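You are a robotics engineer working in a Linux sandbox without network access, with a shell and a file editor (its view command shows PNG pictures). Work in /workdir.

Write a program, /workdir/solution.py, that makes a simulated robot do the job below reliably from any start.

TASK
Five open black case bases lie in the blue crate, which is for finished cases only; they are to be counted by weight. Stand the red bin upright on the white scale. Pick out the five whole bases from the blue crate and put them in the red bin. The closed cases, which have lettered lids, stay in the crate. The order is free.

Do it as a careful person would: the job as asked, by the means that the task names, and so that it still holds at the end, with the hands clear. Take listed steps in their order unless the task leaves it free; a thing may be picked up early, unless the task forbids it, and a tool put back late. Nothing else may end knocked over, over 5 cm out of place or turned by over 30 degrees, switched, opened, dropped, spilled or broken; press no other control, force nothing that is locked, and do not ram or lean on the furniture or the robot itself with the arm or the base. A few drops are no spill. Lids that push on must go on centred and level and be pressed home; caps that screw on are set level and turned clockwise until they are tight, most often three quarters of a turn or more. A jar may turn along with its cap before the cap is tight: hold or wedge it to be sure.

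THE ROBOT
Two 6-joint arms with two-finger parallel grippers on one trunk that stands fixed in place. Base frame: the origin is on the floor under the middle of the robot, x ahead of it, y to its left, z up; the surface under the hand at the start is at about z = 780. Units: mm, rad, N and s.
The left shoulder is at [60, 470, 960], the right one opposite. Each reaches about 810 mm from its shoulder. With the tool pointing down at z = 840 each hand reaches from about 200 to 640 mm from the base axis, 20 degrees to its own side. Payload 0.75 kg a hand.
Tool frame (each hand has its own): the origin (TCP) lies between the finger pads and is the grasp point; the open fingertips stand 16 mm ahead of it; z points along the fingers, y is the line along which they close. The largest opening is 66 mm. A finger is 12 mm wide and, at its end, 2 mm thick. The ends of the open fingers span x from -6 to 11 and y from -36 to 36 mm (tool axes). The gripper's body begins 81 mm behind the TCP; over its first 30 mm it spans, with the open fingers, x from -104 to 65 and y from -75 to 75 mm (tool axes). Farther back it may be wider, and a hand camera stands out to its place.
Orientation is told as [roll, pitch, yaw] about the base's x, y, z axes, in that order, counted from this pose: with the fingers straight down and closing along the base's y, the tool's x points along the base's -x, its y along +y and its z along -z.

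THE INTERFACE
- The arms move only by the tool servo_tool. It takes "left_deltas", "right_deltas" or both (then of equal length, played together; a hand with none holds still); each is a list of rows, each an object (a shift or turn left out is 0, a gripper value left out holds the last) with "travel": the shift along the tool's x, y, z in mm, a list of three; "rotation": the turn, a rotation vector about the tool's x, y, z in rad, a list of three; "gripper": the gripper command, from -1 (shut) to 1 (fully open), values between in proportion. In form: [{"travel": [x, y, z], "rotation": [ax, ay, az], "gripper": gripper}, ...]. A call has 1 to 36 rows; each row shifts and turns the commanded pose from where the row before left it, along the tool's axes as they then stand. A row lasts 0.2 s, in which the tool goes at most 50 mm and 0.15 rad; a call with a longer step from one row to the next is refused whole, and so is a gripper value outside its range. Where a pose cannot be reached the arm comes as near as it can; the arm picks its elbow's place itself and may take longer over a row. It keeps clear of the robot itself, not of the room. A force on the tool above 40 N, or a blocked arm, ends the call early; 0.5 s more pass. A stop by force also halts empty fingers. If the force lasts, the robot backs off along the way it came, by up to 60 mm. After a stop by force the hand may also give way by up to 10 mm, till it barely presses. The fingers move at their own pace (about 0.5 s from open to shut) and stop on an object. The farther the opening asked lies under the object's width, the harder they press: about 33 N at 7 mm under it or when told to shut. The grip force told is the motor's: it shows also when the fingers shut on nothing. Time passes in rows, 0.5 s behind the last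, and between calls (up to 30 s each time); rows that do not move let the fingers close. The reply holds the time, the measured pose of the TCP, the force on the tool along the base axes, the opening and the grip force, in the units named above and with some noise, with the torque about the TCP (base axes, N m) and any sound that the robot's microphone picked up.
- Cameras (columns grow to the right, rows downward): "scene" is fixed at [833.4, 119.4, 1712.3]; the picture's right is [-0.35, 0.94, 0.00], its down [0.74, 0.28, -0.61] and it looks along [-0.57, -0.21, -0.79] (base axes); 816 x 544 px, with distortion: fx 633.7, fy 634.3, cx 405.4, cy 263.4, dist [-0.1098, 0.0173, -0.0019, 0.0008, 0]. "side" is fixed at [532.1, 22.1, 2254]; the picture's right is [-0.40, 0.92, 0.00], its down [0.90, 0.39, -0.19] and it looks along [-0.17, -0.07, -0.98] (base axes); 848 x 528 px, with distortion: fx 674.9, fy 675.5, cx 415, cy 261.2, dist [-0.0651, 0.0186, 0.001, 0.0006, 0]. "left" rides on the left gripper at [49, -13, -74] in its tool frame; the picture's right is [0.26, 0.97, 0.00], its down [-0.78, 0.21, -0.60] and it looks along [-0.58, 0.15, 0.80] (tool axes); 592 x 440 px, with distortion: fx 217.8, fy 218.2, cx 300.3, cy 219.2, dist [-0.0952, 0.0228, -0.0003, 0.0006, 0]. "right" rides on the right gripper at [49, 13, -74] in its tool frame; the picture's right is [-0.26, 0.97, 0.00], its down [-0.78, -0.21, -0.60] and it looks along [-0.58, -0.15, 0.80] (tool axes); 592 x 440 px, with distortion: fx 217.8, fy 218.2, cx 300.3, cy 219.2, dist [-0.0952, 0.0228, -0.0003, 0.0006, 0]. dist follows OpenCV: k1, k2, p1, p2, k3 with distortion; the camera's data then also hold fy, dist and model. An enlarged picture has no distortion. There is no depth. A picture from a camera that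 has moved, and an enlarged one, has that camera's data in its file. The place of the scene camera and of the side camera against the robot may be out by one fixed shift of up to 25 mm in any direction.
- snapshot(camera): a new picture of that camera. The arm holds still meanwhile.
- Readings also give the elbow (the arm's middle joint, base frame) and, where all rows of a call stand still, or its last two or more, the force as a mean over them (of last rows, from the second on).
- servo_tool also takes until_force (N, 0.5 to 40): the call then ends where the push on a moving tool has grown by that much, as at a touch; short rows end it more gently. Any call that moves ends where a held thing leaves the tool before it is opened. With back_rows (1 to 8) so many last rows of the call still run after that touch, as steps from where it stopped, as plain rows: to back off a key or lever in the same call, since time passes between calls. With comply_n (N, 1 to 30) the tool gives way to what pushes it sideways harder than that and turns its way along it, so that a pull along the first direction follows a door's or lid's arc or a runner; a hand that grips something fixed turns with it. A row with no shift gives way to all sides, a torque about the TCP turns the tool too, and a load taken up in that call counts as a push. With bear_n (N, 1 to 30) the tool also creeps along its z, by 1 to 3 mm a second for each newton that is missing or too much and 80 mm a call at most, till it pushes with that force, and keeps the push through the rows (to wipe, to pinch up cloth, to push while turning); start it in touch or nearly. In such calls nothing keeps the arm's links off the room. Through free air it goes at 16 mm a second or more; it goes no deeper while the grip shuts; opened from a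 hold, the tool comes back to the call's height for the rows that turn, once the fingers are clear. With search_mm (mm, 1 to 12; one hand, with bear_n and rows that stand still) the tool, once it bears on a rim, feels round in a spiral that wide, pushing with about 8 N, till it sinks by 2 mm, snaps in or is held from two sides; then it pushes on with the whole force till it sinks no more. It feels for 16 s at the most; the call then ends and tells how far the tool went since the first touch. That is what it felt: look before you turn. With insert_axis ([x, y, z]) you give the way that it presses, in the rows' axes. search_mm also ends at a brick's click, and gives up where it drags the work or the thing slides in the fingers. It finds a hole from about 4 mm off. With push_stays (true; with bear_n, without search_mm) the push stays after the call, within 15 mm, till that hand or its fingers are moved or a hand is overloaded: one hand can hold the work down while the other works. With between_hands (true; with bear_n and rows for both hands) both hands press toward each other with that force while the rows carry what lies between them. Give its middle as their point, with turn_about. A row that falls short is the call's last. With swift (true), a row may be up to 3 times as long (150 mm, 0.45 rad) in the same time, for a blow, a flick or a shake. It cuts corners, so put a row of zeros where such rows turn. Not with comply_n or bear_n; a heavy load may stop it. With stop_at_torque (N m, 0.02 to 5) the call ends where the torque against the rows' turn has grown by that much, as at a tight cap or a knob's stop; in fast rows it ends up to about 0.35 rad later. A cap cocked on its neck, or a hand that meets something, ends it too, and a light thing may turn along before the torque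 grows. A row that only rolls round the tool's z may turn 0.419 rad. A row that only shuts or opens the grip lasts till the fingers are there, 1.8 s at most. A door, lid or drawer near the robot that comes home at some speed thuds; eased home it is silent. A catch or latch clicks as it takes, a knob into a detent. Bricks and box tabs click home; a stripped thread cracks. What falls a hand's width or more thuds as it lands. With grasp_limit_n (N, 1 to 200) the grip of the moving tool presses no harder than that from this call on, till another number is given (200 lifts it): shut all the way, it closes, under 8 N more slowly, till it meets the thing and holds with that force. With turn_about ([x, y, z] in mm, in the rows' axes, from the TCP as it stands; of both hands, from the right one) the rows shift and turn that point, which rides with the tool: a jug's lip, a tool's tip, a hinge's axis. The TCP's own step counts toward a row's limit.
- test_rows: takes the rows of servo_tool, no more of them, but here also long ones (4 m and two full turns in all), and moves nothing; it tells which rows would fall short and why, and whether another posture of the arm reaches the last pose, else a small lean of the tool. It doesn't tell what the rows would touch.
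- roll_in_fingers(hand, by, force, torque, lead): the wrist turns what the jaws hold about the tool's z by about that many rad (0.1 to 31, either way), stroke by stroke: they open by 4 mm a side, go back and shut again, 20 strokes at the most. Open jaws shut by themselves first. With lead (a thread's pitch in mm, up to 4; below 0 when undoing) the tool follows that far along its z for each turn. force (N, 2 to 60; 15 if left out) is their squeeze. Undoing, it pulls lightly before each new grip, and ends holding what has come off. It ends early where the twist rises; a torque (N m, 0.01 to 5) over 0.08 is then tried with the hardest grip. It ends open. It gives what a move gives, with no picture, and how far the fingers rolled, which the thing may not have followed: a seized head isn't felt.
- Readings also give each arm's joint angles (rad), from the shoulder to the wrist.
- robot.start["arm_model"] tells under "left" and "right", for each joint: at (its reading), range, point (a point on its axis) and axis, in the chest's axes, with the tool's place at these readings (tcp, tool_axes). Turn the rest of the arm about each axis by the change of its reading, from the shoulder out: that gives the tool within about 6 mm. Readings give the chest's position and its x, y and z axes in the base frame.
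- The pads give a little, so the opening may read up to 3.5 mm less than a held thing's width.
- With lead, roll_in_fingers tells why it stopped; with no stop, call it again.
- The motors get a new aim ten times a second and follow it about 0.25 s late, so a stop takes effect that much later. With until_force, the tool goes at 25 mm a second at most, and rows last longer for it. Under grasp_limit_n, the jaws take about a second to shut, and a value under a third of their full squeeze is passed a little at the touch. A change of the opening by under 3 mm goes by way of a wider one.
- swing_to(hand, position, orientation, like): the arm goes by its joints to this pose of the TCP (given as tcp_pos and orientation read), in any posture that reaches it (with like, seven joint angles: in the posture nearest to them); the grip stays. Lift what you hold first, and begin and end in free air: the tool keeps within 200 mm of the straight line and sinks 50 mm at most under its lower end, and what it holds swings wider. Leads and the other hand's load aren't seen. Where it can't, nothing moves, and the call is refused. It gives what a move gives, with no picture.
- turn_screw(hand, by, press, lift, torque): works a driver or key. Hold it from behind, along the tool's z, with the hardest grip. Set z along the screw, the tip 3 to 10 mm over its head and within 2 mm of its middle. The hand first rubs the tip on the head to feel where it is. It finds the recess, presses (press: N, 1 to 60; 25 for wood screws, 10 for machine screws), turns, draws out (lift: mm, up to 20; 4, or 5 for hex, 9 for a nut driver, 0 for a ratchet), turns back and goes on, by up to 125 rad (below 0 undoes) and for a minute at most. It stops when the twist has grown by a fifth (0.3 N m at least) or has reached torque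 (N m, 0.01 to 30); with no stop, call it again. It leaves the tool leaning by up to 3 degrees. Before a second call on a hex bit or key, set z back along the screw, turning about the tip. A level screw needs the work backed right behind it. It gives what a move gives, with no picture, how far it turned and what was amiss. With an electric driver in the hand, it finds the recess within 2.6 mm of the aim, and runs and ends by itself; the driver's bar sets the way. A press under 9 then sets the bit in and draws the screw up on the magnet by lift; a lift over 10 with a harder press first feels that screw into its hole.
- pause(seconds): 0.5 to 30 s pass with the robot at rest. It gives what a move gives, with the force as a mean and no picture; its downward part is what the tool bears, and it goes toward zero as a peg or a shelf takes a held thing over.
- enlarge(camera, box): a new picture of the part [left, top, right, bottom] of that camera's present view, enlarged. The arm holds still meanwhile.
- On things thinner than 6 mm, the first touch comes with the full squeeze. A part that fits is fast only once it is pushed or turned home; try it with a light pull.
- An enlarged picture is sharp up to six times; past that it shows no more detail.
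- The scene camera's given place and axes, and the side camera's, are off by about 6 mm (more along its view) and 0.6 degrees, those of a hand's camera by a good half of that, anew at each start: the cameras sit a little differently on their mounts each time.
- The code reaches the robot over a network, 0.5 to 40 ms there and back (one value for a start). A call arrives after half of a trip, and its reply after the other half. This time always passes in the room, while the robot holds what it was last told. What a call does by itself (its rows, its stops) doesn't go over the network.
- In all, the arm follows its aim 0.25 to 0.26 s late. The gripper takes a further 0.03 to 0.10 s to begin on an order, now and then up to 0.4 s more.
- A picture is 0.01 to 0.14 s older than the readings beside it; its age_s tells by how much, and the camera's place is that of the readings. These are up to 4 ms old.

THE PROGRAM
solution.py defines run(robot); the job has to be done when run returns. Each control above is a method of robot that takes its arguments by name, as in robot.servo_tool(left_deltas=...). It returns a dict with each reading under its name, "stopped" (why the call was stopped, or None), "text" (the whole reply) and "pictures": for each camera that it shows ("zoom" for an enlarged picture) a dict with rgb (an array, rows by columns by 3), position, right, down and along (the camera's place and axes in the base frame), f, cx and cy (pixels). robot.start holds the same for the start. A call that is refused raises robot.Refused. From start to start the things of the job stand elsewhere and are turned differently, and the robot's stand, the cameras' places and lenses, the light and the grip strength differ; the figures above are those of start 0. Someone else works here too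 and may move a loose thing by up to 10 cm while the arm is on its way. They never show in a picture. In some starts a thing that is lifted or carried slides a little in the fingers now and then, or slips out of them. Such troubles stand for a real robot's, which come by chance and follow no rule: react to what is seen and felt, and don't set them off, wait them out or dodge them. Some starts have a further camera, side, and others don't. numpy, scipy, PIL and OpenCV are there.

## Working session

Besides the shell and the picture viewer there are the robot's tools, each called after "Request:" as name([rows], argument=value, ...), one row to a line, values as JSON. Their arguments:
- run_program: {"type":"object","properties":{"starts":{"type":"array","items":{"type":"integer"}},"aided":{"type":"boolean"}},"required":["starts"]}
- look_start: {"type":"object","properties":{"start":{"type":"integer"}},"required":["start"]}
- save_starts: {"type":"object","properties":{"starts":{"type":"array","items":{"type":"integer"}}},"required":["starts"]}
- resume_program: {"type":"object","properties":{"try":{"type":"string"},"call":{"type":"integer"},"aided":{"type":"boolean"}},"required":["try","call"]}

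Start 0 reads:
clock: 0.0
left_tcp_pos: [262.1, 123.7, 1090.8]
left_orientation: [0.01, 0.007, 0.0]
left_contact_force: [0.8, -0.6, 0.4]
left_torque: [-0.02, 0.02, 0.01]
left_grip_width: 66.0
left_grasp_force: 0.1
left_joint angles: [1.042, 0.162, 0.0, 1.262, 0.002, 1.731, 1.04]
left_elbow: [115.1, 374.9, 1248.5]
right_tcp_pos: [272.4, -99.8, 1090.6]
right_orientation: [-0.01, 0.005, -0.002]
right_contact_force: [-0.3, -0.3, 0.9]
right_torque: [0.07, -0.01, 0.0]
right_grip_width: 65.9
right_grasp_force: 0.0
right_joint angles: [1.051, 0.258, 0.0, 1.126, 0.0, 1.768, 1.051]
right_elbow: [126.8, -353.3, 1235.0]
chest position: [0.2, -0.0, 960.0]
chest axes: [[1.0, 0.0, 0.0], [0.0, 1.0, 0.0], [0.0, 0.0, 1.0]]
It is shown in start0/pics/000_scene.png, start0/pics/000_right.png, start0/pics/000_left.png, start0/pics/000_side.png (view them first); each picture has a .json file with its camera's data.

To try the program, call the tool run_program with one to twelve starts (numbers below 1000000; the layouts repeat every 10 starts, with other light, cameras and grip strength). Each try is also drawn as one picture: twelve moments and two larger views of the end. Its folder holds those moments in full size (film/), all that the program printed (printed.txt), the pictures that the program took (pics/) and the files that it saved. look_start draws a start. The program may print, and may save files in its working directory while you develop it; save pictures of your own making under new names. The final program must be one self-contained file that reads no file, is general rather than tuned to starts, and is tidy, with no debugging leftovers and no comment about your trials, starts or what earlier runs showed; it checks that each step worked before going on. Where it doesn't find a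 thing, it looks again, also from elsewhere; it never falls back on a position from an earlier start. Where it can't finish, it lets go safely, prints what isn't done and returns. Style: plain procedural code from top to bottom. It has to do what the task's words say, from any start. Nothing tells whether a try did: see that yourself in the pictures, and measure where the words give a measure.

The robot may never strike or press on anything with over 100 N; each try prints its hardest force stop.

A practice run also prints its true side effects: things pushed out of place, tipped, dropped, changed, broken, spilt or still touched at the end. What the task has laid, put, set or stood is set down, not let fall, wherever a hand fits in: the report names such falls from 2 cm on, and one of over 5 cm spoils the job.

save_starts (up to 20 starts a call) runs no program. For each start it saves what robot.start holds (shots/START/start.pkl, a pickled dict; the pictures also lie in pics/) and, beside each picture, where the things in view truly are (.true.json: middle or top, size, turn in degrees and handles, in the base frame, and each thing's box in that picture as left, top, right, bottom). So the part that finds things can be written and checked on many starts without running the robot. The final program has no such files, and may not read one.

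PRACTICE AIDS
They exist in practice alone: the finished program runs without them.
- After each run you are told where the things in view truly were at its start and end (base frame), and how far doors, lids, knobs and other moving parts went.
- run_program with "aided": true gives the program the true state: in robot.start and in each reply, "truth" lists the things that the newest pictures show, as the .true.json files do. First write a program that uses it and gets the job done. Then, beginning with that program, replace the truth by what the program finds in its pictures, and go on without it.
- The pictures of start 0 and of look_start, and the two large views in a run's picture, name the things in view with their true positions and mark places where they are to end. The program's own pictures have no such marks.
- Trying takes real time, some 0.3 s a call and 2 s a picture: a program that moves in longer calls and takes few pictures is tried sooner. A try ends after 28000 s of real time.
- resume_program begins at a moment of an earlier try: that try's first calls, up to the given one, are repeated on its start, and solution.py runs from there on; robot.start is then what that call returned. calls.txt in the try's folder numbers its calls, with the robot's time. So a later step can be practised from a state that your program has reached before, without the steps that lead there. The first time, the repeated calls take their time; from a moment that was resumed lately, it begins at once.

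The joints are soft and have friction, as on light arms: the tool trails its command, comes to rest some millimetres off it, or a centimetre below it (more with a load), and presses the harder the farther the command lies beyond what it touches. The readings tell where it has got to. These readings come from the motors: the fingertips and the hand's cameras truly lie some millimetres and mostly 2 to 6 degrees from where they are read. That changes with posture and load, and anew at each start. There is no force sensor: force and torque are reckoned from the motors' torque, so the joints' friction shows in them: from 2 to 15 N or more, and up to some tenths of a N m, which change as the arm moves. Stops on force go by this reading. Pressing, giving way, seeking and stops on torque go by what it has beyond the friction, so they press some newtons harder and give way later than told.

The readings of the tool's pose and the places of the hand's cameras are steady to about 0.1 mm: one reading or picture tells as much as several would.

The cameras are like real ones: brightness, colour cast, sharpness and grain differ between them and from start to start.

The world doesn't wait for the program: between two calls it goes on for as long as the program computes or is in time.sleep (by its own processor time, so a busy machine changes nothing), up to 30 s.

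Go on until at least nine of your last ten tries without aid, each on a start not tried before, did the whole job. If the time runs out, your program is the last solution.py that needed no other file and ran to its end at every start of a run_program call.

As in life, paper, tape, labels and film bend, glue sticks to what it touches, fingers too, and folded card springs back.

```bash
cd /workdir; ls -laR . | head -50; cat start0/pics/*.json; nproc; free -g; python3 -c "import cv2, scipy, numpy; print(cv2.__version__, scipy.__version__, numpy.__version__)"; pip list 2>/dev/null
```

```text
.:
total 16
drwxr-xr-x  4 agent agent 4096 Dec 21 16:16 .
drwxr-xr-x 22 root  root  4096 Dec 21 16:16 ..
drwxr-xr-x  2 agent agent 4096 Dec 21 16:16 pics
drwxr-xr-x  3 agent agent 4096 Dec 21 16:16 start0

./pics:
total 8
drwxr-xr-x 2 agent agent 4096 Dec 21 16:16 .
drwxr-xr-x 4 agent agent 4096 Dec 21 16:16 ..

./start0:
total 12
drwxr-xr-x 3 agent agent 4096 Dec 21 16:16 .
drwxr-xr-x 4 agent agent 4096 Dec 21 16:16 ..
drwxr-xr-x 2 agent agent 4096 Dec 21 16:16 pics

./start0/pics:
total 1948
drwxr-xr-x 2 agent agent   4096 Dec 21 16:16 .
drwxr-xr-x 3 agent agent   4096 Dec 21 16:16 ..
-rw-r--r-- 1 agent agent    275 Jan  1  1970 000_left.json
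-rw-r--r-- 1 agent agent 355628 Jan  1  1970 000_left.png
-rw-r--r-- 1 agent agent    273 Jan  1  1970 000_right.json
-rw-r--r-- 1 agent agent 346296 Jan  1  1970 000_right.png
-rw-r--r-- 1 agent agent    275 Jan  1  1970 000_scene.json
-rw-r--r-- 1 agent agent 640109 Jan  1  1970 000_scene.png
-rw-r--r-- 1 agent agent    272 Jan  1  1970 000_side.json
-rw-r--r-- 1 agent agent 621145 Jan  1  1970 000_side.png
{"position": [214.5, 109.9, 1165.5], "right": [-0.2549, 0.9669, 0.0125], "down": [0.7798, 0.1979, 0.5939], "along": [0.5718, 0.1611, -0.8045], "f": 217.8, "cx": 300.3, "cy": 219.2, "fy": 218.2, "dist": [-0.0952, 0.0228, -0.0003, 0.0006, 0], "model": "radial", "age_s": 0.029}{"position": [223.9, -86.8, 1164.1], "right": [0.2575, 0.9662, -0.01], "down": [0.778, -0.2012, 0.5951], "along": [0.573, -0.1611, -0.8036], "f": 217.8, "cx": 300.3, "cy": 219.2, "fy": 218.2, "dist": [-0.0952, 0.0228, -0.0003, 0.0006, 0], "model": "radial", "age_s": 0.029}{"position": [833.4, 119.4, 1712.3], "right": [-0.3533, 0.9355, 0.0], "down": [0.7424, 0.2804, -0.6084], "along": [-0.5692, -0.2149, -0.7936], "f": 633.7, "cx": 405.4, "cy": 263.4, "fy": 634.3, "dist": [-0.1098, 0.0173, -0.0019, 0.0008, 0], "model": "radial", "age_s": 0.053}{"position": [532.1, 22.1, 2254.0], "right": [-0.4003, 0.9164, 0.0], "down": [0.9004, 0.3933, -0.1859], "along": [-0.1703, -0.0744, -0.9826], "f": 674.9, "cx": 415.0, "cy": 261.2, "fy": 675.5, "dist": [-0.0651, 0.0186, 0.001, 0.0006, 0], "model": "radial", "age_s": 0.027}2
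               total        used        free      shared  buff/cache   available
Mem:               3           0           3           0           0           3
Swap:              0           0           0
4.12.0 1.16.1 2.3.5
```

View /workdir/start0/pics/000_scene.png

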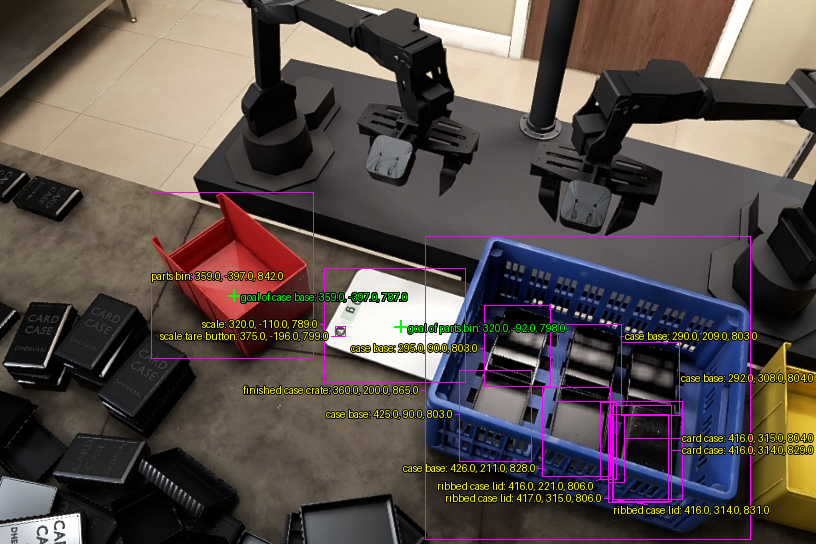

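View /workdir/start0/pics/000_right.png

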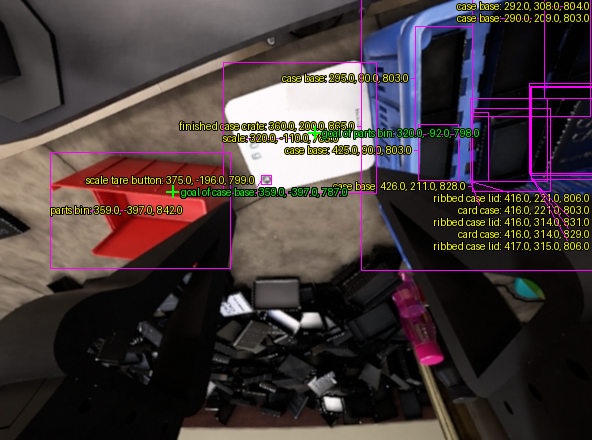

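View /workdir/start0/pics/000_left.png

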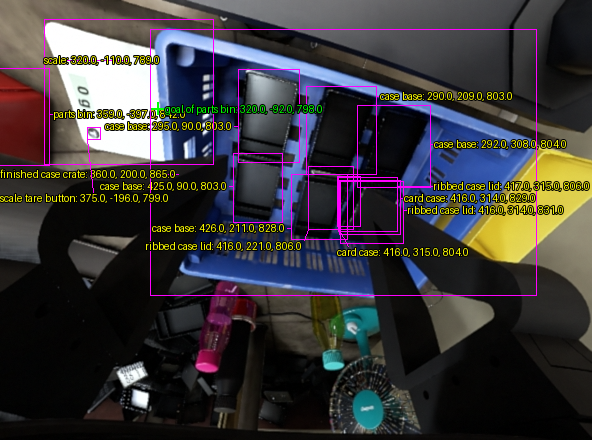

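View /workdir/start0/pics/000_side.png

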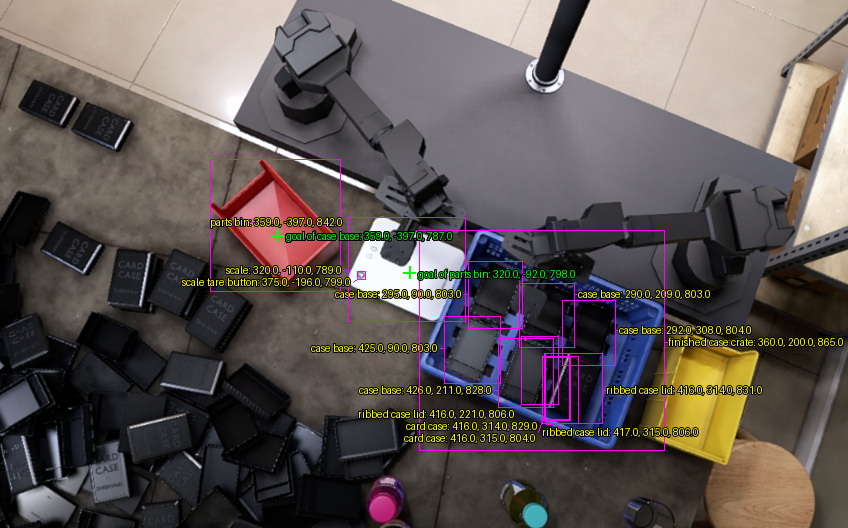

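Request:
save_starts(starts=[0,1,2,3,4,5,6,7,8,9,10,11,12,13,14,15,16,17,18,19])

```text
shots/0: start.pkl, pics/000_scene.true.json, pics/000_right.true.json, pics/000_left.true.json, pics/000_side.true.json
shots/1: start.pkl, pics/000_scene.true.json, pics/000_right.true.json, pics/000_left.true.json, pics/000_side.true.json
shots/2: start.pkl, pics/000_scene.true.json, pics/000_right.true.json, pics/000_left.true.json, pics/000_side.true.json
shots/3: start.pkl, pics/000_scene.true.json, pics/000_right.true.json, pics/000_left.true.json, pics/000_side.true.json
shots/4: start.pkl, pics/000_scene.true.json, pics/000_right.true.json, pics/000_left.true.json, pics/000_side.true.json
shots/5: start.pkl, pics/000_scene.true.json, pics/000_right.true.json, pics/000_left.true.json, pics/000_side.true.json
shots/6: start.pkl, pics/000_scene.true.json, pics/000_right.true.json, pics/000_left.true.json, pics/000_side.true.json
shots/7: start.pkl, pics/000_scene.true.json, pics/000_right.true.json, pics/000_left.true.json, pics/000_side.true.json
shots/8: start.pkl, pics/000_scene.true.json, pics/000_right.true.json, pics/000_left.true.json, pics/000_side.true.json
shots/9: start.pkl, pics/000_scene.true.json, pics/000_right.true.json, pics/000_left.true.json, pics/000_side.true.json
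shots/10: start.pkl, pics/000_scene.true.json, pics/000_right.true.json, pics/000_left.true.json, pics/000_side.true.json
shots/11: start.pkl, pics/000_scene.true.json, pics/000_right.true.json, pics/000_left.true.json, pics/000_side.true.json
shots/12: start.pkl, pics/000_scene.true.json, pics/000_right.true.json, pics/000_left.true.json, pics/000_side.true.json
shots/13: start.pkl, pics/000_scene.true.json, pics/000_right.true.json, pics/000_left.true.json, pics/000_side.true.json
shots/14: start.pkl, pics/000_scene.true.json, pics/000_right.true.json, pics/000_left.true.json, pics/000_side.true.json
shots/15: start.pkl, pics/000_scene.true.json, pics/000_right.true.json, pics/000_left.true.json, pics/000_side.true.json
shots/16: start.pkl, pics/000_scene.true.json, pics/000_right.true.json, pics/000_left.true.json, pics/000_side.true.json
shots/17: start.pkl, pics/000_scene.true.json, pics/000_right.true.json, pics/000_left.true.json, pics/000_side.true.json
shots/18: start.pkl, pics/000_scene.true.json, pics/000_right.true.json, pics/000_left.true.json, pics/000_side.true.json
shots/19: start.pkl, pics/000_scene.true.json, pics/000_right.true.json, pics/000_left.true.json, pics/000_side.true.json
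```

```bash
cd /workdir; ls -R shots/0; cat shots/0/pics/000_scene.true.json; python3 -c "
import pickle
s=pickle.load(open('shots/0/start.pkl','rb'))
for k,v in s.items():
    if k=='pictures':
        for c,p in v.items(): print(c,{a:(b if a!='rgb' else b.shape) for a,b in p.items()})
    else: print(k,repr(v))
"
```

```text
shots/0:
pics
start.pkl

shots/0/pics:
000_left.json
000_left.png
000_left.true.json
000_right.json
000_right.png
000_right.true.json
000_scene.json
000_scene.png
000_scene.true.json
000_side.json
000_side.png
000_side.true.json
{"time_s": 0.0, "things": [{"name": "parts bin", "centre": [359.0, -397.0, 842.0], "size": [150.0, 235.0, 125.0], "yaw": -23.0, "tilt": 0, "foot_top_z": [780.0, 905.0], "handles": [[315.0, -503.0, 845.0]], "box": [151, 192, 313, 358]}, {"name": "scale pan", "top": [320.0, -92.0, 798.0], "size": [146.0, 140.0], "yaw": 0.0}, {"name": "case base", "centre": [425.0, 90.0, 803.0], "size": [125.0, 80.0, 22.0], "yaw": 0.0, "tilt": 0, "foot_top_z": [792.0, 814.0], "box": [459, 370, 531, 461]}, {"name": "case base", "centre": [290.0, 209.0, 803.0], "size": [125.0, 80.0, 22.0], "yaw": 0.0, "tilt": 0, "foot_top_z": [792.0, 814.0], "box": [557, 324, 621, 401]}, {"name": "case base", "centre": [295.0, 90.0, 803.0], "size": [125.0, 80.0, 22.0], "yaw": 0.0, "tilt": 0, "foot_top_z": [792.0, 814.0], "box": [484, 305, 550, 386]}, {"name": "case base", "centre": [426.0, 211.0, 828.0], "size": [125.0, 80.0, 22.0], "yaw": 3.0, "tilt": 0, "foot_top_z": [817.0, 839.0], "box": [542, 387, 610, 476]}, {"name": "case base", "centre": [292.0, 308.0, 804.0], "size": [125.0, 80.0, 22.0], "yaw": 3.0, "tilt": 1, "foot_top_z": [792.0, 816.0], "box": [621, 342, 679, 415]}, {"name": "finished case crate", "centre": [360.0, 200.0, 865.0], "size": [400.0, 300.0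, 170.0], "yaw": -90.0, "tilt": 0, "foot_top_z": [780.0, 950.0], "handles": [[360.0, 395.0, 935.0], [360.0, 5.0, 935.0]], "box": [425, 236, 750, 539]}, {"name": "scale", "centre": [320.0, -110.0, 789.0], "size": [170.0, 220.0, 18.0], "yaw": 0.0, "tilt": 0, "foot_top_z": [780.0, 798.0], "box": [324, 268, 465, 382]}, {"name": "scale tare button", "centre": [375.0, -196.0, 799.0], "handles": [[375.0, -196.0, 801.0]], "moves": "slides", "axis": [0.0, 0.0, -1.0], "now": -0.0, "shut_open": [0.0, 2.0], "box": [335, 326, 345, 336]}, {"name": "ribbed case lid", "centre": [416.0, 221.0, 806.0], "size": [125.0, 80.0, 22.0], "yaw": 2.0, "tilt": 0, "foot_top_z": [795.0, 817.0], "box": [600, 402, 616, 479]}, {"name": "card case", "centre": [416.0, 221.0, 803.0], "size": [125.0, 80.0, 22.0], "yaw": 2.0, "tilt": 0, "foot_top_z": [792.0, 814.0]}, {"name": "ribbed case lid", "centre": [416.0, 314.0, 831.0], "size": [125.0, 80.0, 22.0], "yaw": 1.0, "tilt": 0, "foot_top_z": [820.0, 843.0], "box": [613, 401, 682, 499]}, {"name": "card case", "centre": [416.0, 314.0, 829.0], "size": [125.0, 80.0, 22.0], "yaw": 1.0, "tilt": 0, "foot_top_z": [817.0, 840.0], "box": [612, 405, 671, 501]}, {"name": "ribbed case lid", "centre": [417.0, 315.0, 806.0], "size": [125.0, 80.0, 22.0], "yaw": -1.0, "tilt": 0, "foot_top_z": [795.0, 818.0], "box": [608, 414, 668, 502]}, {"name": "card case", "centre": [416.0, 315.0, 804.0], "size": [125.0, 80.0, 22.0], "yaw": -1.0, "tilt": 0, "foot_top_z": [792.0, 815.0], "box": [608, 414, 624, 482]}]}stopped None
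text 'clock: 0.0\nleft_tcp_pos: [262.1, 123.7, 1090.8]\nleft_orientation: [0.01, 0.007, 0.0]\nleft_contact_force: [0.8, -0.6, 0.4]\nleft_torque: [-0.02, 0.02, 0.01]\nleft_grip_width: 66.0\nleft_grasp_force: 0.1\nleft_joint angles: [1.042, 0.162, 0.0, 1.262, 0.002, 1.731, 1.04]\nleft_elbow: [115.1, 374.9, 1248.5]\nright_tcp_pos: [272.4, -99.8, 1090.6]\nright_orientation: [-0.01, 0.005, -0.002]\nright_contact_force: [-0.3, -0.3, 0.9]\nright_torque: [0.07, -0.01, 0.0]\nright_grip_width: 65.9\nright_grasp_force: 0.0\nright_joint angles: [1.051, 0.258, 0.0, 1.126, 0.0, 1.768, 1.051]\nright_elbow: [126.8, -353.3, 1235.0]\nchest position: [0.2, -0.0, 960.0]\nchest axes: [[1.0, 0.0, 0.0], [0.0, 1.0, 0.0], [0.0, 0.0, 1.0]]'
clock 0.0
left_tcp_pos [262.1, 123.7, 1090.8]
left_orientation [0.01, 0.007, 0.0]
left_contact_force [0.8, -0.6, 0.4]
left_torque [-0.02, 0.02, 0.01]
left_grip_width 66.0
left_grasp_force 0.1
left_joint angles [1.042, 0.162, 0.0, 1.262, 0.002, 1.731, 1.04]
left_elbow [115.1, 374.9, 1248.5]
right_tcp_pos [272.4, -99.8, 1090.6]
right_orientation [-0.01, 0.005, -0.002]
right_contact_force [-0.3, -0.3, 0.9]
right_torque [0.07, -0.01, 0.0]
right_grip_width 65.9
right_grasp_force 0.0
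right_joint angles [1.051, 0.258, 0.0, 1.126, 0.0, 1.768, 1.051]
right_elbow [126.8, -353.3, 1235.0]
chest position [0.2, -0.0, 960.0]
chest axes [[1.0, 0.0, 0.0], [0.0, 1.0, 0.0], [0.0, 0.0, 1.0]]
scene {'position': array([ 833.4,  119.4, 1712.3]), 'right': array([-0.3533,  0.9355,  0.    ]), 'down': array([ 0.7424,  0.2804, -0.6084]), 'along': array([-0.5692, -0.2149, -0.7936]), 'f': 633.7, 'cx': 405.4, 'cy': 263.4, 'fy': 634.3, 'dist': array([-0.1098,  0.0173, -0.0019,  0.0008,  0.    ]), 'model': 'radial', 'age_s': 0.053, 'rgb': (544, 816, 3)}
right {'position': array([ 223.9,  -86.8, 1164.1]), 'right': array([ 0.2575,  0.9662, -0.01  ]), 'down': array([ 0.778 , -0.2012,  0.5951]), 'along': array([ 0.573 , -0.1611, -0.8036]), 'f': 217.8, 'cx': 300.3, 'cy': 219.2, 'fy': 218.2, 'dist': array([-0.0952,  0.0228, -0.0003,  0.0006,  0.    ]), 'model': 'radial', 'age_s': 0.029, 'rgb': (440, 592, 3)}
left {'position': array([ 214.5,  109.9, 1165.5]), 'right': array([-0.2549,  0.9669,  0.0125]), 'down': array([0.7798, 0.1979, 0.5939]), 'along': array([ 0.5718,  0.1611, -0.8045]), 'f': 217.8, 'cx': 300.3, 'cy': 219.2, 'fy': 218.2, 'dist': array([-0.0952,  0.0228, -0.0003,  0.0006,  0.    ]), 'model': 'radial', 'age_s': 0.029, 'rgb': (440, 592, 3)}
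side {'position': array([ 532.1,   22.1, 2254. ]), 'right': array([-0.4003,  0.9164,  0.    ]), 'down': array([ 0.9004,  0.3933, -0.1859]), 'along': array([-0.1703, -0.0744, -0.9826]), 'f': 674.9, 'cx': 415.0, 'cy': 261.2, 'fy': 675.5, 'dist': array([-0.0651,  0.0186,  0.001 ,  0.0006,  0.    ]), 'model': 'radial', 'age_s': 0.027, 'rgb': (528, 848, 3)}
arm_model {'left': {'at': [1.04161, 0.16197, 0.0, 1.26152, 0.00192, 1.73154, 1.04091], 'range': [[-3.05433, 3.05433], [-1.81514, 1.22173], [0.0, 0.0], [0.03491, 3.10669], [-3.05433, 3.05433], [-1.8326, 2.19911], [-3.05433, 3.05433]], 'point': [[60.0, 470.0, -48.1], [60.0, 470.0, 0.0], [60.0, 470.0, 0.0], [114.1, 377.5, 286.5], [214.0, 206.7, 315.8], [263.9, 121.4, 330.5], [263.0, 122.5, 225.8]], 'axis': [[0.0, 0.0, -1.0], [0.8632, 0.5048, 0.0], [0.0, 0.0, 0.0], [0.8632, 0.5048, 0.0], [-0.4994, 0.8539, -0.1467], [0.8634, 0.5046, -0.0019], [0.0085, -0.0107, 0.9999]], 'slides': [False, False, False, False, False, False, False], 'tcp': [262.3, 123.5, 130.8], 'tool_axes': [[-1.0, 0.0002, 0.0077], [0.0003, 0.9999, 0.0107], [-0.0077, 0.0107, -0.9999]]}, 'right': {'at': [1.05016, 0.25866, 0.0, 1.12574, 0.00052, 1.76872, 1.05034], 'range': [[-3.05433, 3.05433], [-1.81514, 1.22173], [0.0, 0.0], [0.03491, 3.10669], [-3.05433, 3.05433], [-1.8326, 2.19911], [-3.05433, 3.05433]], 'point': [[60.0, -470.0, -48.0], [60.0, -470.0, 0.0], [60.0, -470.0, 0.0], [126.8, -353.5, 274.8], [224.6, -183.0, 311.8], [273.5, -97.7, 330.3], [272.8, -98.8, 225.6]], 'axis': [[0.0, 0.0, 1.0], [-0.8675, 0.4975, 0.0], [0.0, 0.0, 0.0], [-0.8675, 0.4975, 0.0], [0.4889, 0.8525, 0.1852], [-0.8675, 0.4974, 0.0006], [-0.0063, -0.0097, -0.9999]], 'slides': [False, False, False, False, False, False, False], 'tcp': [272.3, -99.7, 130.6], 'tool_axes': [[-1.0, 0.0009, 0.0055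], [0.0009, 1.0, -0.0097], [-0.0055, -0.0097, -0.9999]]}}
```

```bash
cd /workdir; cat > summ.py <<'E'
import json,glob,pickle,sys
for s in map(int,sys.argv[1:]):
    th={}
    L=[]
    for c in ['scene','side','left','right']:
        try: t=json.load(open(f'shots/{s}/pics/000_{c}.true.json'))
        except: continue
        for o in t['things']:
            k=(o['name'],tuple(o.get('centre',o.get('top'))))
            if k not in th: th[k]=o
    st=pickle.load(open(f'shots/{s}/start.pkl','rb'))
    print('== start',s,list(st['pictures']),st['left_tcp_pos'],st['right_tcp_pos'],st['chest position'],st['arm_model']['left']['point'][1],st['arm_model']['right']['point'][1])
    for c,p in st['pictures'].items(): print('   ',c,p['position'],p['along'],p['f'],p['rgb'].shape)
    for k,o in sorted(th.items()):
        if o['name']=='card case': continue
        print('  ',o['name'],k[1],o.get('size'),o.get('yaw'),o.get('tilt'),o.get('handles',''))
E
python3 summ.py 0 1 2 3 4 5 6 7 8 9
```

```text
== start 0 ['scene', 'right', 'left', 'side'] [262.1, 123.7, 1090.8] [272.4, -99.8, 1090.6] [0.2, -0.0, 960.0] [60.0, 470.0, 0.0] [60.0, -470.0, 0.0]
    scene [ 833.4  119.4 1712.3] [-0.5692 -0.2149 -0.7936] 633.7 (544, 816, 3)
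    right [ 223.9  -86.8 1164.1] [ 0.573  -0.1611 -0.8036] 217.8 (440, 592, 3)
    left [ 214.5  109.9 1165.5] [ 0.5718  0.1611 -0.8045] 217.8 (440, 592, 3)
    side [ 532.1   22.1 2254. ] [-0.1703 -0.0744 -0.9826] 674.9 (528, 848, 3)
   case base (290.0, 209.0, 803.0) [125.0, 80.0, 22.0] 0.0 0 
   case base (292.0, 308.0, 804.0) [125.0, 80.0, 22.0] 3.0 1 
   case base (295.0, 90.0, 803.0) [125.0, 80.0, 22.0] 0.0 0 
   case base (425.0, 90.0, 803.0) [125.0, 80.0, 22.0] 0.0 0 
   case base (426.0, 211.0, 828.0) [125.0, 80.0, 22.0] 3.0 0 
   finished case crate (360.0, 200.0, 865.0) [400.0, 300.0, 170.0] -90.0 0 [[360.0, 395.0, 935.0], [360.0, 5.0, 935.0]]
   parts bin (359.0, -397.0, 842.0) [150.0, 235.0, 125.0] -23.0 0 [[315.0, -503.0, 845.0]]
   ribbed case lid (416.0, 221.0, 806.0) [125.0, 80.0, 22.0] 2.0 0 
   ribbed case lid (416.0, 314.0, 831.0) [125.0, 80.0, 22.0] 1.0 0 
   ribbed case lid (417.0, 315.0, 806.0) [125.0, 80.0, 22.0] -1.0 0 
   scale (320.0, -110.0, 789.0) [170.0, 220.0, 18.0] 0.0 0 
   scale pan (320.0, -92.0, 798.0) [146.0, 140.0] 0.0 None 
   scale tare button (375.0, -196.0, 799.0) None None None [[375.0, -196.0, 801.0]]
== start 1 ['scene', 'right', 'left', 'side'] [261.8, 125.9, 1133.3] [278.9, -81.0, 1090.4] [-0.2, -0.0, 960.2] [60.0, 470.0, 0.0] [60.0, -470.0, 0.0]
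    scene [ 807.5  405.6 1635.8] [-0.5502 -0.426  -0.7181] 562.7 (544, 816, 3)
    right [ 231.5  -66.8 1163.4] [ 0.5745 -0.1617 -0.8024] 217.8 (440, 592, 3)
    left [ 213.5  112.6 1208. ] [ 0.5742  0.1607 -0.8028] 217.8 (440, 592, 3)
    side [ 514.2  -84.1 1892.5] [-0.2188  0.055  -0.9742] 674.9 (528, 848, 3)
   case base (340.0, 259.0, 803.0) [125.0, 80.0, 22.0] 0.0 0 
   case base (342.0, 358.0, 804.0) [125.0, 80.0, 22.0] 3.0 1 
   case base (345.0, 140.0, 803.0) [125.0, 80.0, 22.0] 0.0 0 
   case base (475.0, 140.0, 803.0) [125.0, 80.0, 22.0] 0.0 0 
   case base (477.0, 261.0, 828.0) [125.0, 80.0, 22.0] 3.0 0 
   finished case crate (410.0, 250.0, 865.0) [400.0, 300.0, 170.0] -90.0 0 [[410.0, 445.0, 935.0], [410.0, 55.0, 935.0]]
   parts bin (334.0, -365.0, 842.0) [150.0, 235.0, 125.0] 92.0 0 [[448.0, -360.0, 845.0]]
   ribbed case lid (466.0, 271.0, 806.0) [125.0, 80.0, 22.0] 2.0 0 
   ribbed case lid (466.0, 364.0, 831.0) [125.0, 80.0, 22.0] 1.0 0 
   scale (370.0, -60.0, 789.0) [170.0, 220.0, 18.0] 0.0 0 
   scale pan (370.0, -42.0, 798.0) [146.0, 140.0] 0.0 None 
   scale tare button (425.0, -146.0, 799.0) None None None [[425.0, -146.0, 801.0]]
== start 2 ['scene', 'right', 'left', 'side'] [301.8, 186.1, 1091.2] [284.8, -55.4, 1089.6] [0.2, -0.1, 960.0] [60.0, 470.0, 0.0] [60.0, -470.0, 0.0]
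    scene [ 822.2  491.3 1534.7] [-0.5778 -0.5163 -0.6322] 567.3 (544, 816, 3)
    right [ 236.1  -41.7 1163.1] [ 0.5707 -0.162  -0.8051] 217.8 (440, 592, 3)
    left [ 253.6  172.4 1166.3] [ 0.5702  0.1615 -0.8054] 217.8 (440, 592, 3)
    side [ 585.6  -42.2 1846.2] [-0.2984  0.0463 -0.9533] 674.9 (528, 848, 3)
   case base (340.0, 259.0, 803.0) [125.0, 80.0, 22.0] 0.0 0 
   case base (342.0, 358.0, 804.0) [125.0, 80.0, 22.0] 3.0 1 
   case base (345.0, 140.0, 803.0) [125.0, 80.0, 22.0] 0.0 0 
   case base (475.0, 140.0, 803.0) [125.0, 80.0, 22.0] 0.0 0 
   case base (476.0, 261.0, 828.0) [125.0, 80.0, 22.0] 3.0 0 
   finished case crate (410.0, 250.0, 865.0) [400.0, 300.0, 170.0] -90.0 0 [[410.0, 445.0, 935.0], [410.0, 55.0, 935.0]]
   parts bin (352.0, -304.0, 842.0) [150.0, 235.0, 125.0] -79.0 0 [[240.0, -326.0, 845.0]]
   ribbed case lid (466.0, 271.0, 806.0) [125.0, 80.0, 22.0] 2.0 0 
   ribbed case lid (466.0, 364.0, 831.0) [125.0, 80.0, 22.0] 1.0 0 
   ribbed case lid (467.0, 365.0, 806.0) [125.0, 80.0, 22.0] -1.0 0 
   scale (370.0, -60.0, 789.0) [170.0, 220.0, 18.0] 0.0 0 
   scale pan (370.0, -42.0, 798.0) [146.0, 140.0] 0.0 None 
   scale tare button (425.0, -146.0, 799.0) None None None [[425.0, -146.0, 801.0]]
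== start 3 ['scene', 'right', 'left', 'side'] [260.2, 128.3, 1111.1] [261.9, -125.0, 1091.3] [-0.1, -0.0, 960.0] [60.0, 470.0, 0.0] [60.0, -470.0, 0.0]
    scene [ 843.2  483.9 1512.6] [-0.5893 -0.5355 -0.6049] 545.7 (544, 816, 3)
    right [ 213.9 -110.8 1164.5] [ 0.5746 -0.1607 -0.8025] 217.8 (440, 592, 3)
    left [ 211.7  114.8 1185.9] [ 0.5723  0.1589 -0.8046] 217.8 (440, 592, 3)
    side [ 469.   -30.7 2251.7] [-0.1072 -0.0537 -0.9928] 674.9 (528, 848, 3)
   case base (390.0, 209.0, 803.0) [125.0, 80.0, 22.0] 0.0 0 
   case base (392.0, 308.0, 804.0) [125.0, 80.0, 22.0] 3.0 1 
   case base (395.0, 90.0, 803.0) [125.0, 80.0, 22.0] 0.0 0 
   case base (525.0, 90.0, 803.0) [125.0, 80.0, 22.0] 0.0 0 
   case base (526.0, 211.0, 828.0) [125.0, 80.0, 22.0] 3.0 0 
   finished case crate (460.0, 200.0, 865.0) [400.0, 300.0, 170.0] -90.0 0 [[460.0, 395.0, 935.0], [460.0, 5.0, 935.0]]
   parts bin (372.0, -381.0, 842.0) [150.0, 235.0, 125.0] -1.0 0 [[371.0, -496.0, 845.0]]
   ribbed case lid (516.0, 221.0, 806.0) [125.0, 80.0, 22.0] 2.0 0 
   ribbed case lid (516.0, 314.0, 831.0) [125.0, 80.0, 22.0] 1.0 0 
   ribbed case lid (517.0, 315.0, 806.0) [125.0, 80.0, 22.0] -1.0 0 
   scale (420.0, -110.0, 789.0) [170.0, 220.0, 18.0] 0.0 0 
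   scale pan (420.0, -92.0, 798.0) [146.0, 140.0] 0.0 None 
   scale tare button (475.0, -196.0, 799.0) None None None [[475.0, -196.0, 801.0]]
== start 4 ['scene', 'right', 'left', 'side'] [311.4, 169.0, 1114.3] [273.9, -95.4, 1090.7] [0.0, -0.0, 960.0] [60.0, 470.0, 0.0] [60.0, -470.0, 0.0]
    scene [ 884.8 -389.9 1659.1] [-0.565   0.2812 -0.7757] 681.8 (544, 816, 3)
    right [ 226.   -80.8 1163.9] [ 0.5704 -0.1609 -0.8055] 217.8 (440, 592, 3)
    left [ 263.2  155.4 1189.3] [ 0.5678  0.1594 -0.8076] 217.8 (440, 592, 3)
    side [ 676.5  -63.6 2221.2] [-0.2957 -0.0189 -0.9551] 674.9 (528, 848, 3)
   case base (340.0, 209.0, 803.0) [125.0, 80.0, 22.0] 0.0 0 
   case base (342.0, 308.0, 804.0) [125.0, 80.0, 22.0] 3.0 1 
   case base (345.0, 90.0, 803.0) [125.0, 80.0, 22.0] 0.0 0 
   case base (475.0, 90.0, 803.0) [125.0, 80.0, 22.0] 0.0 0 
   case base (476.0, 211.0, 828.0) [125.0, 80.0, 22.0] 3.0 0 
   finished case crate (410.0, 200.0, 865.0) [400.0, 300.0, 170.0] -90.0 0 [[410.0, 395.0, 935.0], [410.0, 5.0, 935.0]]
   parts bin (361.0, -402.0, 842.0) [150.0, 235.0, 125.0] 12.0 0 [[384.0, -514.0, 845.0]]
   ribbed case lid (466.0, 221.0, 806.0) [125.0, 80.0, 22.0] 2.0 0 
   ribbed case lid (466.0, 314.0, 831.0) [125.0, 80.0, 22.0] 1.0 0 
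   ribbed case lid (467.0, 315.0, 806.0) [125.0, 80.0, 22.0] -1.0 0 
   scale (370.0, -110.0, 789.0) [170.0, 220.0, 18.0] 0.0 0 
   scale pan (370.0, -92.0, 798.0) [146.0, 140.0] 0.0 None 
   scale tare button (425.0, -196.0, 799.0) None None None [[425.0, -196.0, 801.0]]
== start 5 ['scene', 'right', 'left', 'side'] [262.4, 123.8, 1091.1] [283.1, -63.0, 1091.2] [-0.1, -0.1, 960.0] [60.0, 470.0, 0.0] [60.0, -470.0, 0.0]
    scene [ 700.8  351.  1750. ] [-0.4224 -0.3815 -0.8222] 552.4 (544, 816, 3)
    right [ 234.7  -49.1 1164.6] [ 0.5735 -0.1583 -0.8038] 217.8 (440, 592, 3)
    left [ 214.2  110.5 1165.7] [ 0.5734  0.159  -0.8037] 217.8 (440, 592, 3)
    side [ 701.6 -107.5 2224.4] [-0.2952  0.0344 -0.9548] 674.9 (528, 848, 3)
   case base (340.0, 259.0, 803.0) [125.0, 80.0, 22.0] 0.0 0 
   case base (342.0, 358.0, 804.0) [125.0, 80.0, 22.0] 3.0 1 
   case base (345.0, 140.0, 803.0) [125.0, 80.0, 22.0] 0.0 0 
   case base (475.0, 140.0, 803.0) [125.0, 80.0, 22.0] 0.0 0 
   case base (476.0, 261.0, 828.0) [125.0, 80.0, 22.0] 3.0 0 
   finished case crate (410.0, 250.0, 865.0) [400.0, 300.0, 170.0] -90.0 0 [[410.0, 445.0, 935.0], [410.0, 55.0, 935.0]]
   parts bin (375.0, -409.0, 842.0) [150.0, 235.0, 125.0] 82.0 0 [[488.0, -425.0, 845.0]]
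   ribbed case lid (466.0, 271.0, 806.0) [125.0, 80.0, 22.0] 2.0 0 
   ribbed case lid (466.0, 364.0, 831.0) [125.0, 80.0, 22.0] 1.0 0 
   ribbed case lid (467.0, 365.0, 806.0) [125.0, 80.0, 22.0] -1.0 0 
   scale (370.0, -60.0, 789.0) [170.0, 220.0, 18.0] 0.0 0 
   scale pan (370.0, -42.0, 798.0) [146.0, 140.0] 0.0 None 
   scale tare button (425.0, -146.0, 799.0) None None None [[425.0, -146.0, 801.0]]
== start 6 ['scene', 'right', 'left', 'side'] [262.6, 123.9, 1091.2] [280.3, -75.4, 1090.7] [-0.0, -0.2, 960.2] [60.0, 470.0, 0.0] [60.0, -470.0, 0.0]
    scene [ 868.7  291.7 1603.7] [-0.6052 -0.3593 -0.7104] 614.9 (544, 816, 3)
    right [ 232.2  -60.9 1163.8] [ 0.5723 -0.1598 -0.8044] 217.8 (440, 592, 3)
    left [ 214.1  110.3 1165.9] [ 0.5723  0.1621 -0.8039] 217.8 (440, 592, 3)
    side [ 484.5 -105.6 1867.3] [-0.1564  0.0463 -0.9866] 624.1 (528, 848, 3)
   case base (340.0, 209.0, 803.0) [125.0, 80.0, 22.0] 0.0 0 
   case base (342.0, 308.0, 804.0) [125.0, 80.0, 22.0] 3.0 1 
   case base (345.0, 90.0, 803.0) [125.0, 80.0, 22.0] 0.0 0 
   case base (475.0, 90.0, 803.0) [125.0, 80.0, 22.0] 0.0 0 
   case base (476.0, 211.0, 828.0) [125.0, 80.0, 22.0] 3.0 0 
   finished case crate (410.0, 200.0, 865.0) [400.0, 300.0, 170.0] -90.0 0 [[410.0, 395.0, 935.0], [410.0, 5.0, 935.0]]
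   parts bin (390.0, -344.0, 842.0) [150.0, 235.0, 125.0] -85.0 0 [[276.0, -353.0, 845.0]]
   ribbed case lid (466.0, 221.0, 806.0) [125.0, 80.0, 22.0] 2.0 0 
   ribbed case lid (466.0, 314.0, 831.0) [125.0, 80.0, 22.0] 1.0 0 
   ribbed case lid (467.0, 315.0, 806.0) [125.0, 80.0, 22.0] -1.0 0 
   scale (370.0, -110.0, 789.0) [170.0, 220.0, 18.0] 0.0 0 
   scale pan (370.0, -92.0, 798.0) [146.0, 140.0] 0.0 None 
   scale tare button (425.0, -196.0, 799.0) None None None [[425.0, -196.0, 801.0]]
== start 7 ['scene', 'right', 'left', 'side'] [261.6, 126.7, 1091.1] [257.5, -133.2, 1115.4] [-0.0, -0.0, 960.1] [60.0, 470.0, 0.0] [60.0, -470.0, 0.0]
    scene [ 506.6  536.3 1642.5] [-0.2874 -0.6001 -0.7466] 492.6 (544, 816, 3)
    right [ 209.7 -119.  1188.7] [ 0.5733 -0.1601 -0.8036] 217.8 (440, 592, 3)
    left [ 213.1  113.  1166. ] [ 0.5715  0.1604 -0.8047] 217.8 (440, 592, 3)
    side [ 562.2 -200.2 1875.1] [-0.2295  0.1006 -0.9681] 605.1 (528, 848, 3)
   case base (340.0, 209.0, 803.0) [125.0, 80.0, 22.0] 0.0 0 
   case base (342.0, 308.0, 804.0) [125.0, 80.0, 22.0] 3.0 1 
   case base (345.0, 90.0, 803.0) [125.0, 80.0, 22.0] 0.0 0 
   case base (475.0, 90.0, 803.0) [125.0, 80.0, 22.0] 0.0 0 
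   case base (476.0, 211.0, 828.0) [125.0, 80.0, 22.0] 3.0 0 
   finished case crate (410.0, 200.0, 865.0) [400.0, 300.0, 170.0] -90.0 0 [[410.0, 395.0, 935.0], [410.0, 5.0, 935.0]]
   parts bin (352.0, -382.0, 842.0) [150.0, 235.0, 125.0] 133.0 0 [[436.0, -304.0, 845.0]]
   ribbed case lid (466.0, 221.0, 806.0) [125.0, 80.0, 22.0] 2.0 0 
   ribbed case lid (466.0, 314.0, 831.0) [125.0, 80.0, 22.0] 1.0 0 
   ribbed case lid (467.0, 315.0, 806.0) [125.0, 80.0, 22.0] -1.0 0 
   scale (370.0, -110.0, 789.0) [170.0, 220.0, 18.0] 0.0 0 
   scale pan (370.0, -92.0, 798.0) [146.0, 140.0] 0.0 None 
   scale tare button (425.0, -196.0, 799.0) None None None [[425.0, -196.0, 801.0]]
== start 8 ['scene', 'right', 'left', 'side'] [316.1, 160.0, 1091.3] [314.2, -165.3, 1091.9] [0.1, -0.1, 960.2] [60.0, 470.0, 0.0] [60.0, -470.0, 0.0]
    scene [ 869.9  285.8 1614. ] [-0.6248 -0.3676 -0.6888] 558.1 (544, 816, 3)
    right [ 265.9 -150.9 1165.3] [ 0.5735 -0.1577 -0.8039] 217.8 (440, 592, 3)
    left [ 267.8  146.6 1166.4] [ 0.5707  0.1595 -0.8055] 217.8 (440, 592, 3)
    side [ 559.3 -250.1 1849.7] [-0.2828  0.1489 -0.9476] 524.0 (528, 848, 3)
   case base (340.0, 209.0, 803.0) [125.0, 80.0, 22.0] 0.0 0 
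   case base (342.0, 308.0, 804.0) [125.0, 80.0, 22.0] 3.0 1 
   case base (345.0, 90.0, 803.0) [125.0, 80.0, 22.0] 0.0 0 
   case base (475.0, 90.0, 803.0) [125.0, 80.0, 22.0] 0.0 0 
   case base (476.0, 211.0, 828.0) [125.0, 80.0, 22.0] 3.0 0 
   finished case crate (410.0, 200.0, 865.0) [400.0, 300.0, 170.0] -90.0 0 [[410.0, 395.0, 935.0], [410.0, 5.0, 935.0]]
   parts bin (361.0, -410.0, 842.0) [150.0, 235.0, 125.0] 91.0 0 [[475.0, -409.0, 845.0]]
   ribbed case lid (466.0, 221.0, 806.0) [125.0, 80.0, 22.0] 2.0 0 
   ribbed case lid (466.0, 314.0, 831.0) [125.0, 80.0, 22.0] 1.0 0 
   ribbed case lid (467.0, 315.0, 806.0) [125.0, 80.0, 22.0] -1.0 0 
   scale (370.0, -110.0, 789.0) [170.0, 220.0, 18.0] 0.0 0 
   scale pan (370.0, -92.0, 798.0) [146.0, 140.0] 0.0 None 
   scale tare button (425.0, -196.0, 799.0) None None None [[425.0, -196.0, 801.0]]
== start 9 ['scene', 'right', 'left', 'side'] [317.4, 157.9, 1091.2] [279.3, -77.6, 1090.9] [-0.0, 0.1, 960.1] [60.0, 470.0, 0.0] [60.0, -470.0, 0.0]
    scene [1107.  -176.1 1960.6] [-0.6315  0.1135 -0.767 ] 681.8 (544, 816, 3)
    right [ 230.8  -64.5 1164.3] [ 0.572  -0.1625 -0.804 ] 217.8 (440, 592, 3)
    left [ 269.6  144.5 1166. ] [ 0.5714  0.1579 -0.8053] 217.8 (440, 592, 3)
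    side [ 411.8  -54.5 2257.3] [-0.0871  0.0517 -0.9949] 674.9 (528, 848, 3)
   case base (340.0, 259.0, 803.0) [125.0, 80.0, 22.0] 0.0 0 
   case base (342.0, 358.0, 804.0) [125.0, 80.0, 22.0] 3.0 1 
   case base (345.0, 140.0, 803.0) [125.0, 80.0, 22.0] 0.0 0 
   case base (475.0, 140.0, 803.0) [125.0, 80.0, 22.0] 0.0 0 
   case base (477.0, 261.0, 828.0) [125.0, 80.0, 22.0] 3.0 0 
   finished case crate (410.0, 250.0, 865.0) [400.0, 300.0, 170.0] -90.0 0 [[410.0, 445.0, 935.0], [410.0, 55.0, 935.0]]
   parts bin (322.0, -327.0, 842.0) [150.0, 235.0, 125.0] 13.0 0 [[348.0, -439.0, 845.0]]
   ribbed case lid (466.0, 271.0, 806.0) [125.0, 80.0, 22.0] 2.0 0 
   ribbed case lid (466.0, 364.0, 831.0) [125.0, 80.0, 22.0] 1.0 0 
   ribbed case lid (467.0, 365.0, 806.0) [125.0, 80.0, 22.0] -1.0 0 
   scale (370.0, -60.0, 789.0) [170.0, 220.0, 18.0] 0.0 0 
   scale pan (370.0, -42.0, 798.0) [146.0, 140.0] 0.0 None 
   scale tare button (425.0, -146.0, 799.0) None None None [[425.0, -146.0, 801.0]]
```

```bash
cd /workdir; cat > mont.py <<'E'
import cv2,numpy as np,sys
def montage(ims,cols,w=None):
    h=max(i.shape[0] for i in ims); w=max(i.shape[1] for i in ims)
    rows=(len(ims)+cols-1)//cols
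    M=np.zeros((rows*h,cols*w,3),np.uint8)
    for k,i in enumerate(ims):
        if i.ndim==2: i=cv2.cvtColor(i,cv2.COLOR_GRAY2BGR)
        M[k//cols*h:k//cols*h+i.shape[0],k%cols*w:k%cols*w+i.shape[1]]=i
    return M
if __name__=='__main__':
    out,cols=sys.argv[1],int(sys.argv[2])
    cv2.imwrite(out,montage([cv2.imread(f) for f in sys.argv[3:]],cols))
E
mkdir -p v; python3 mont.py v/a.png 2 shots/{0,1,2,3,4,5}/pics/000_scene.png;python3 mont.py v/b.png 2 shots/{6,7,8,9,10,11}/pics/000_scene.png
```

```text
(no output)
```

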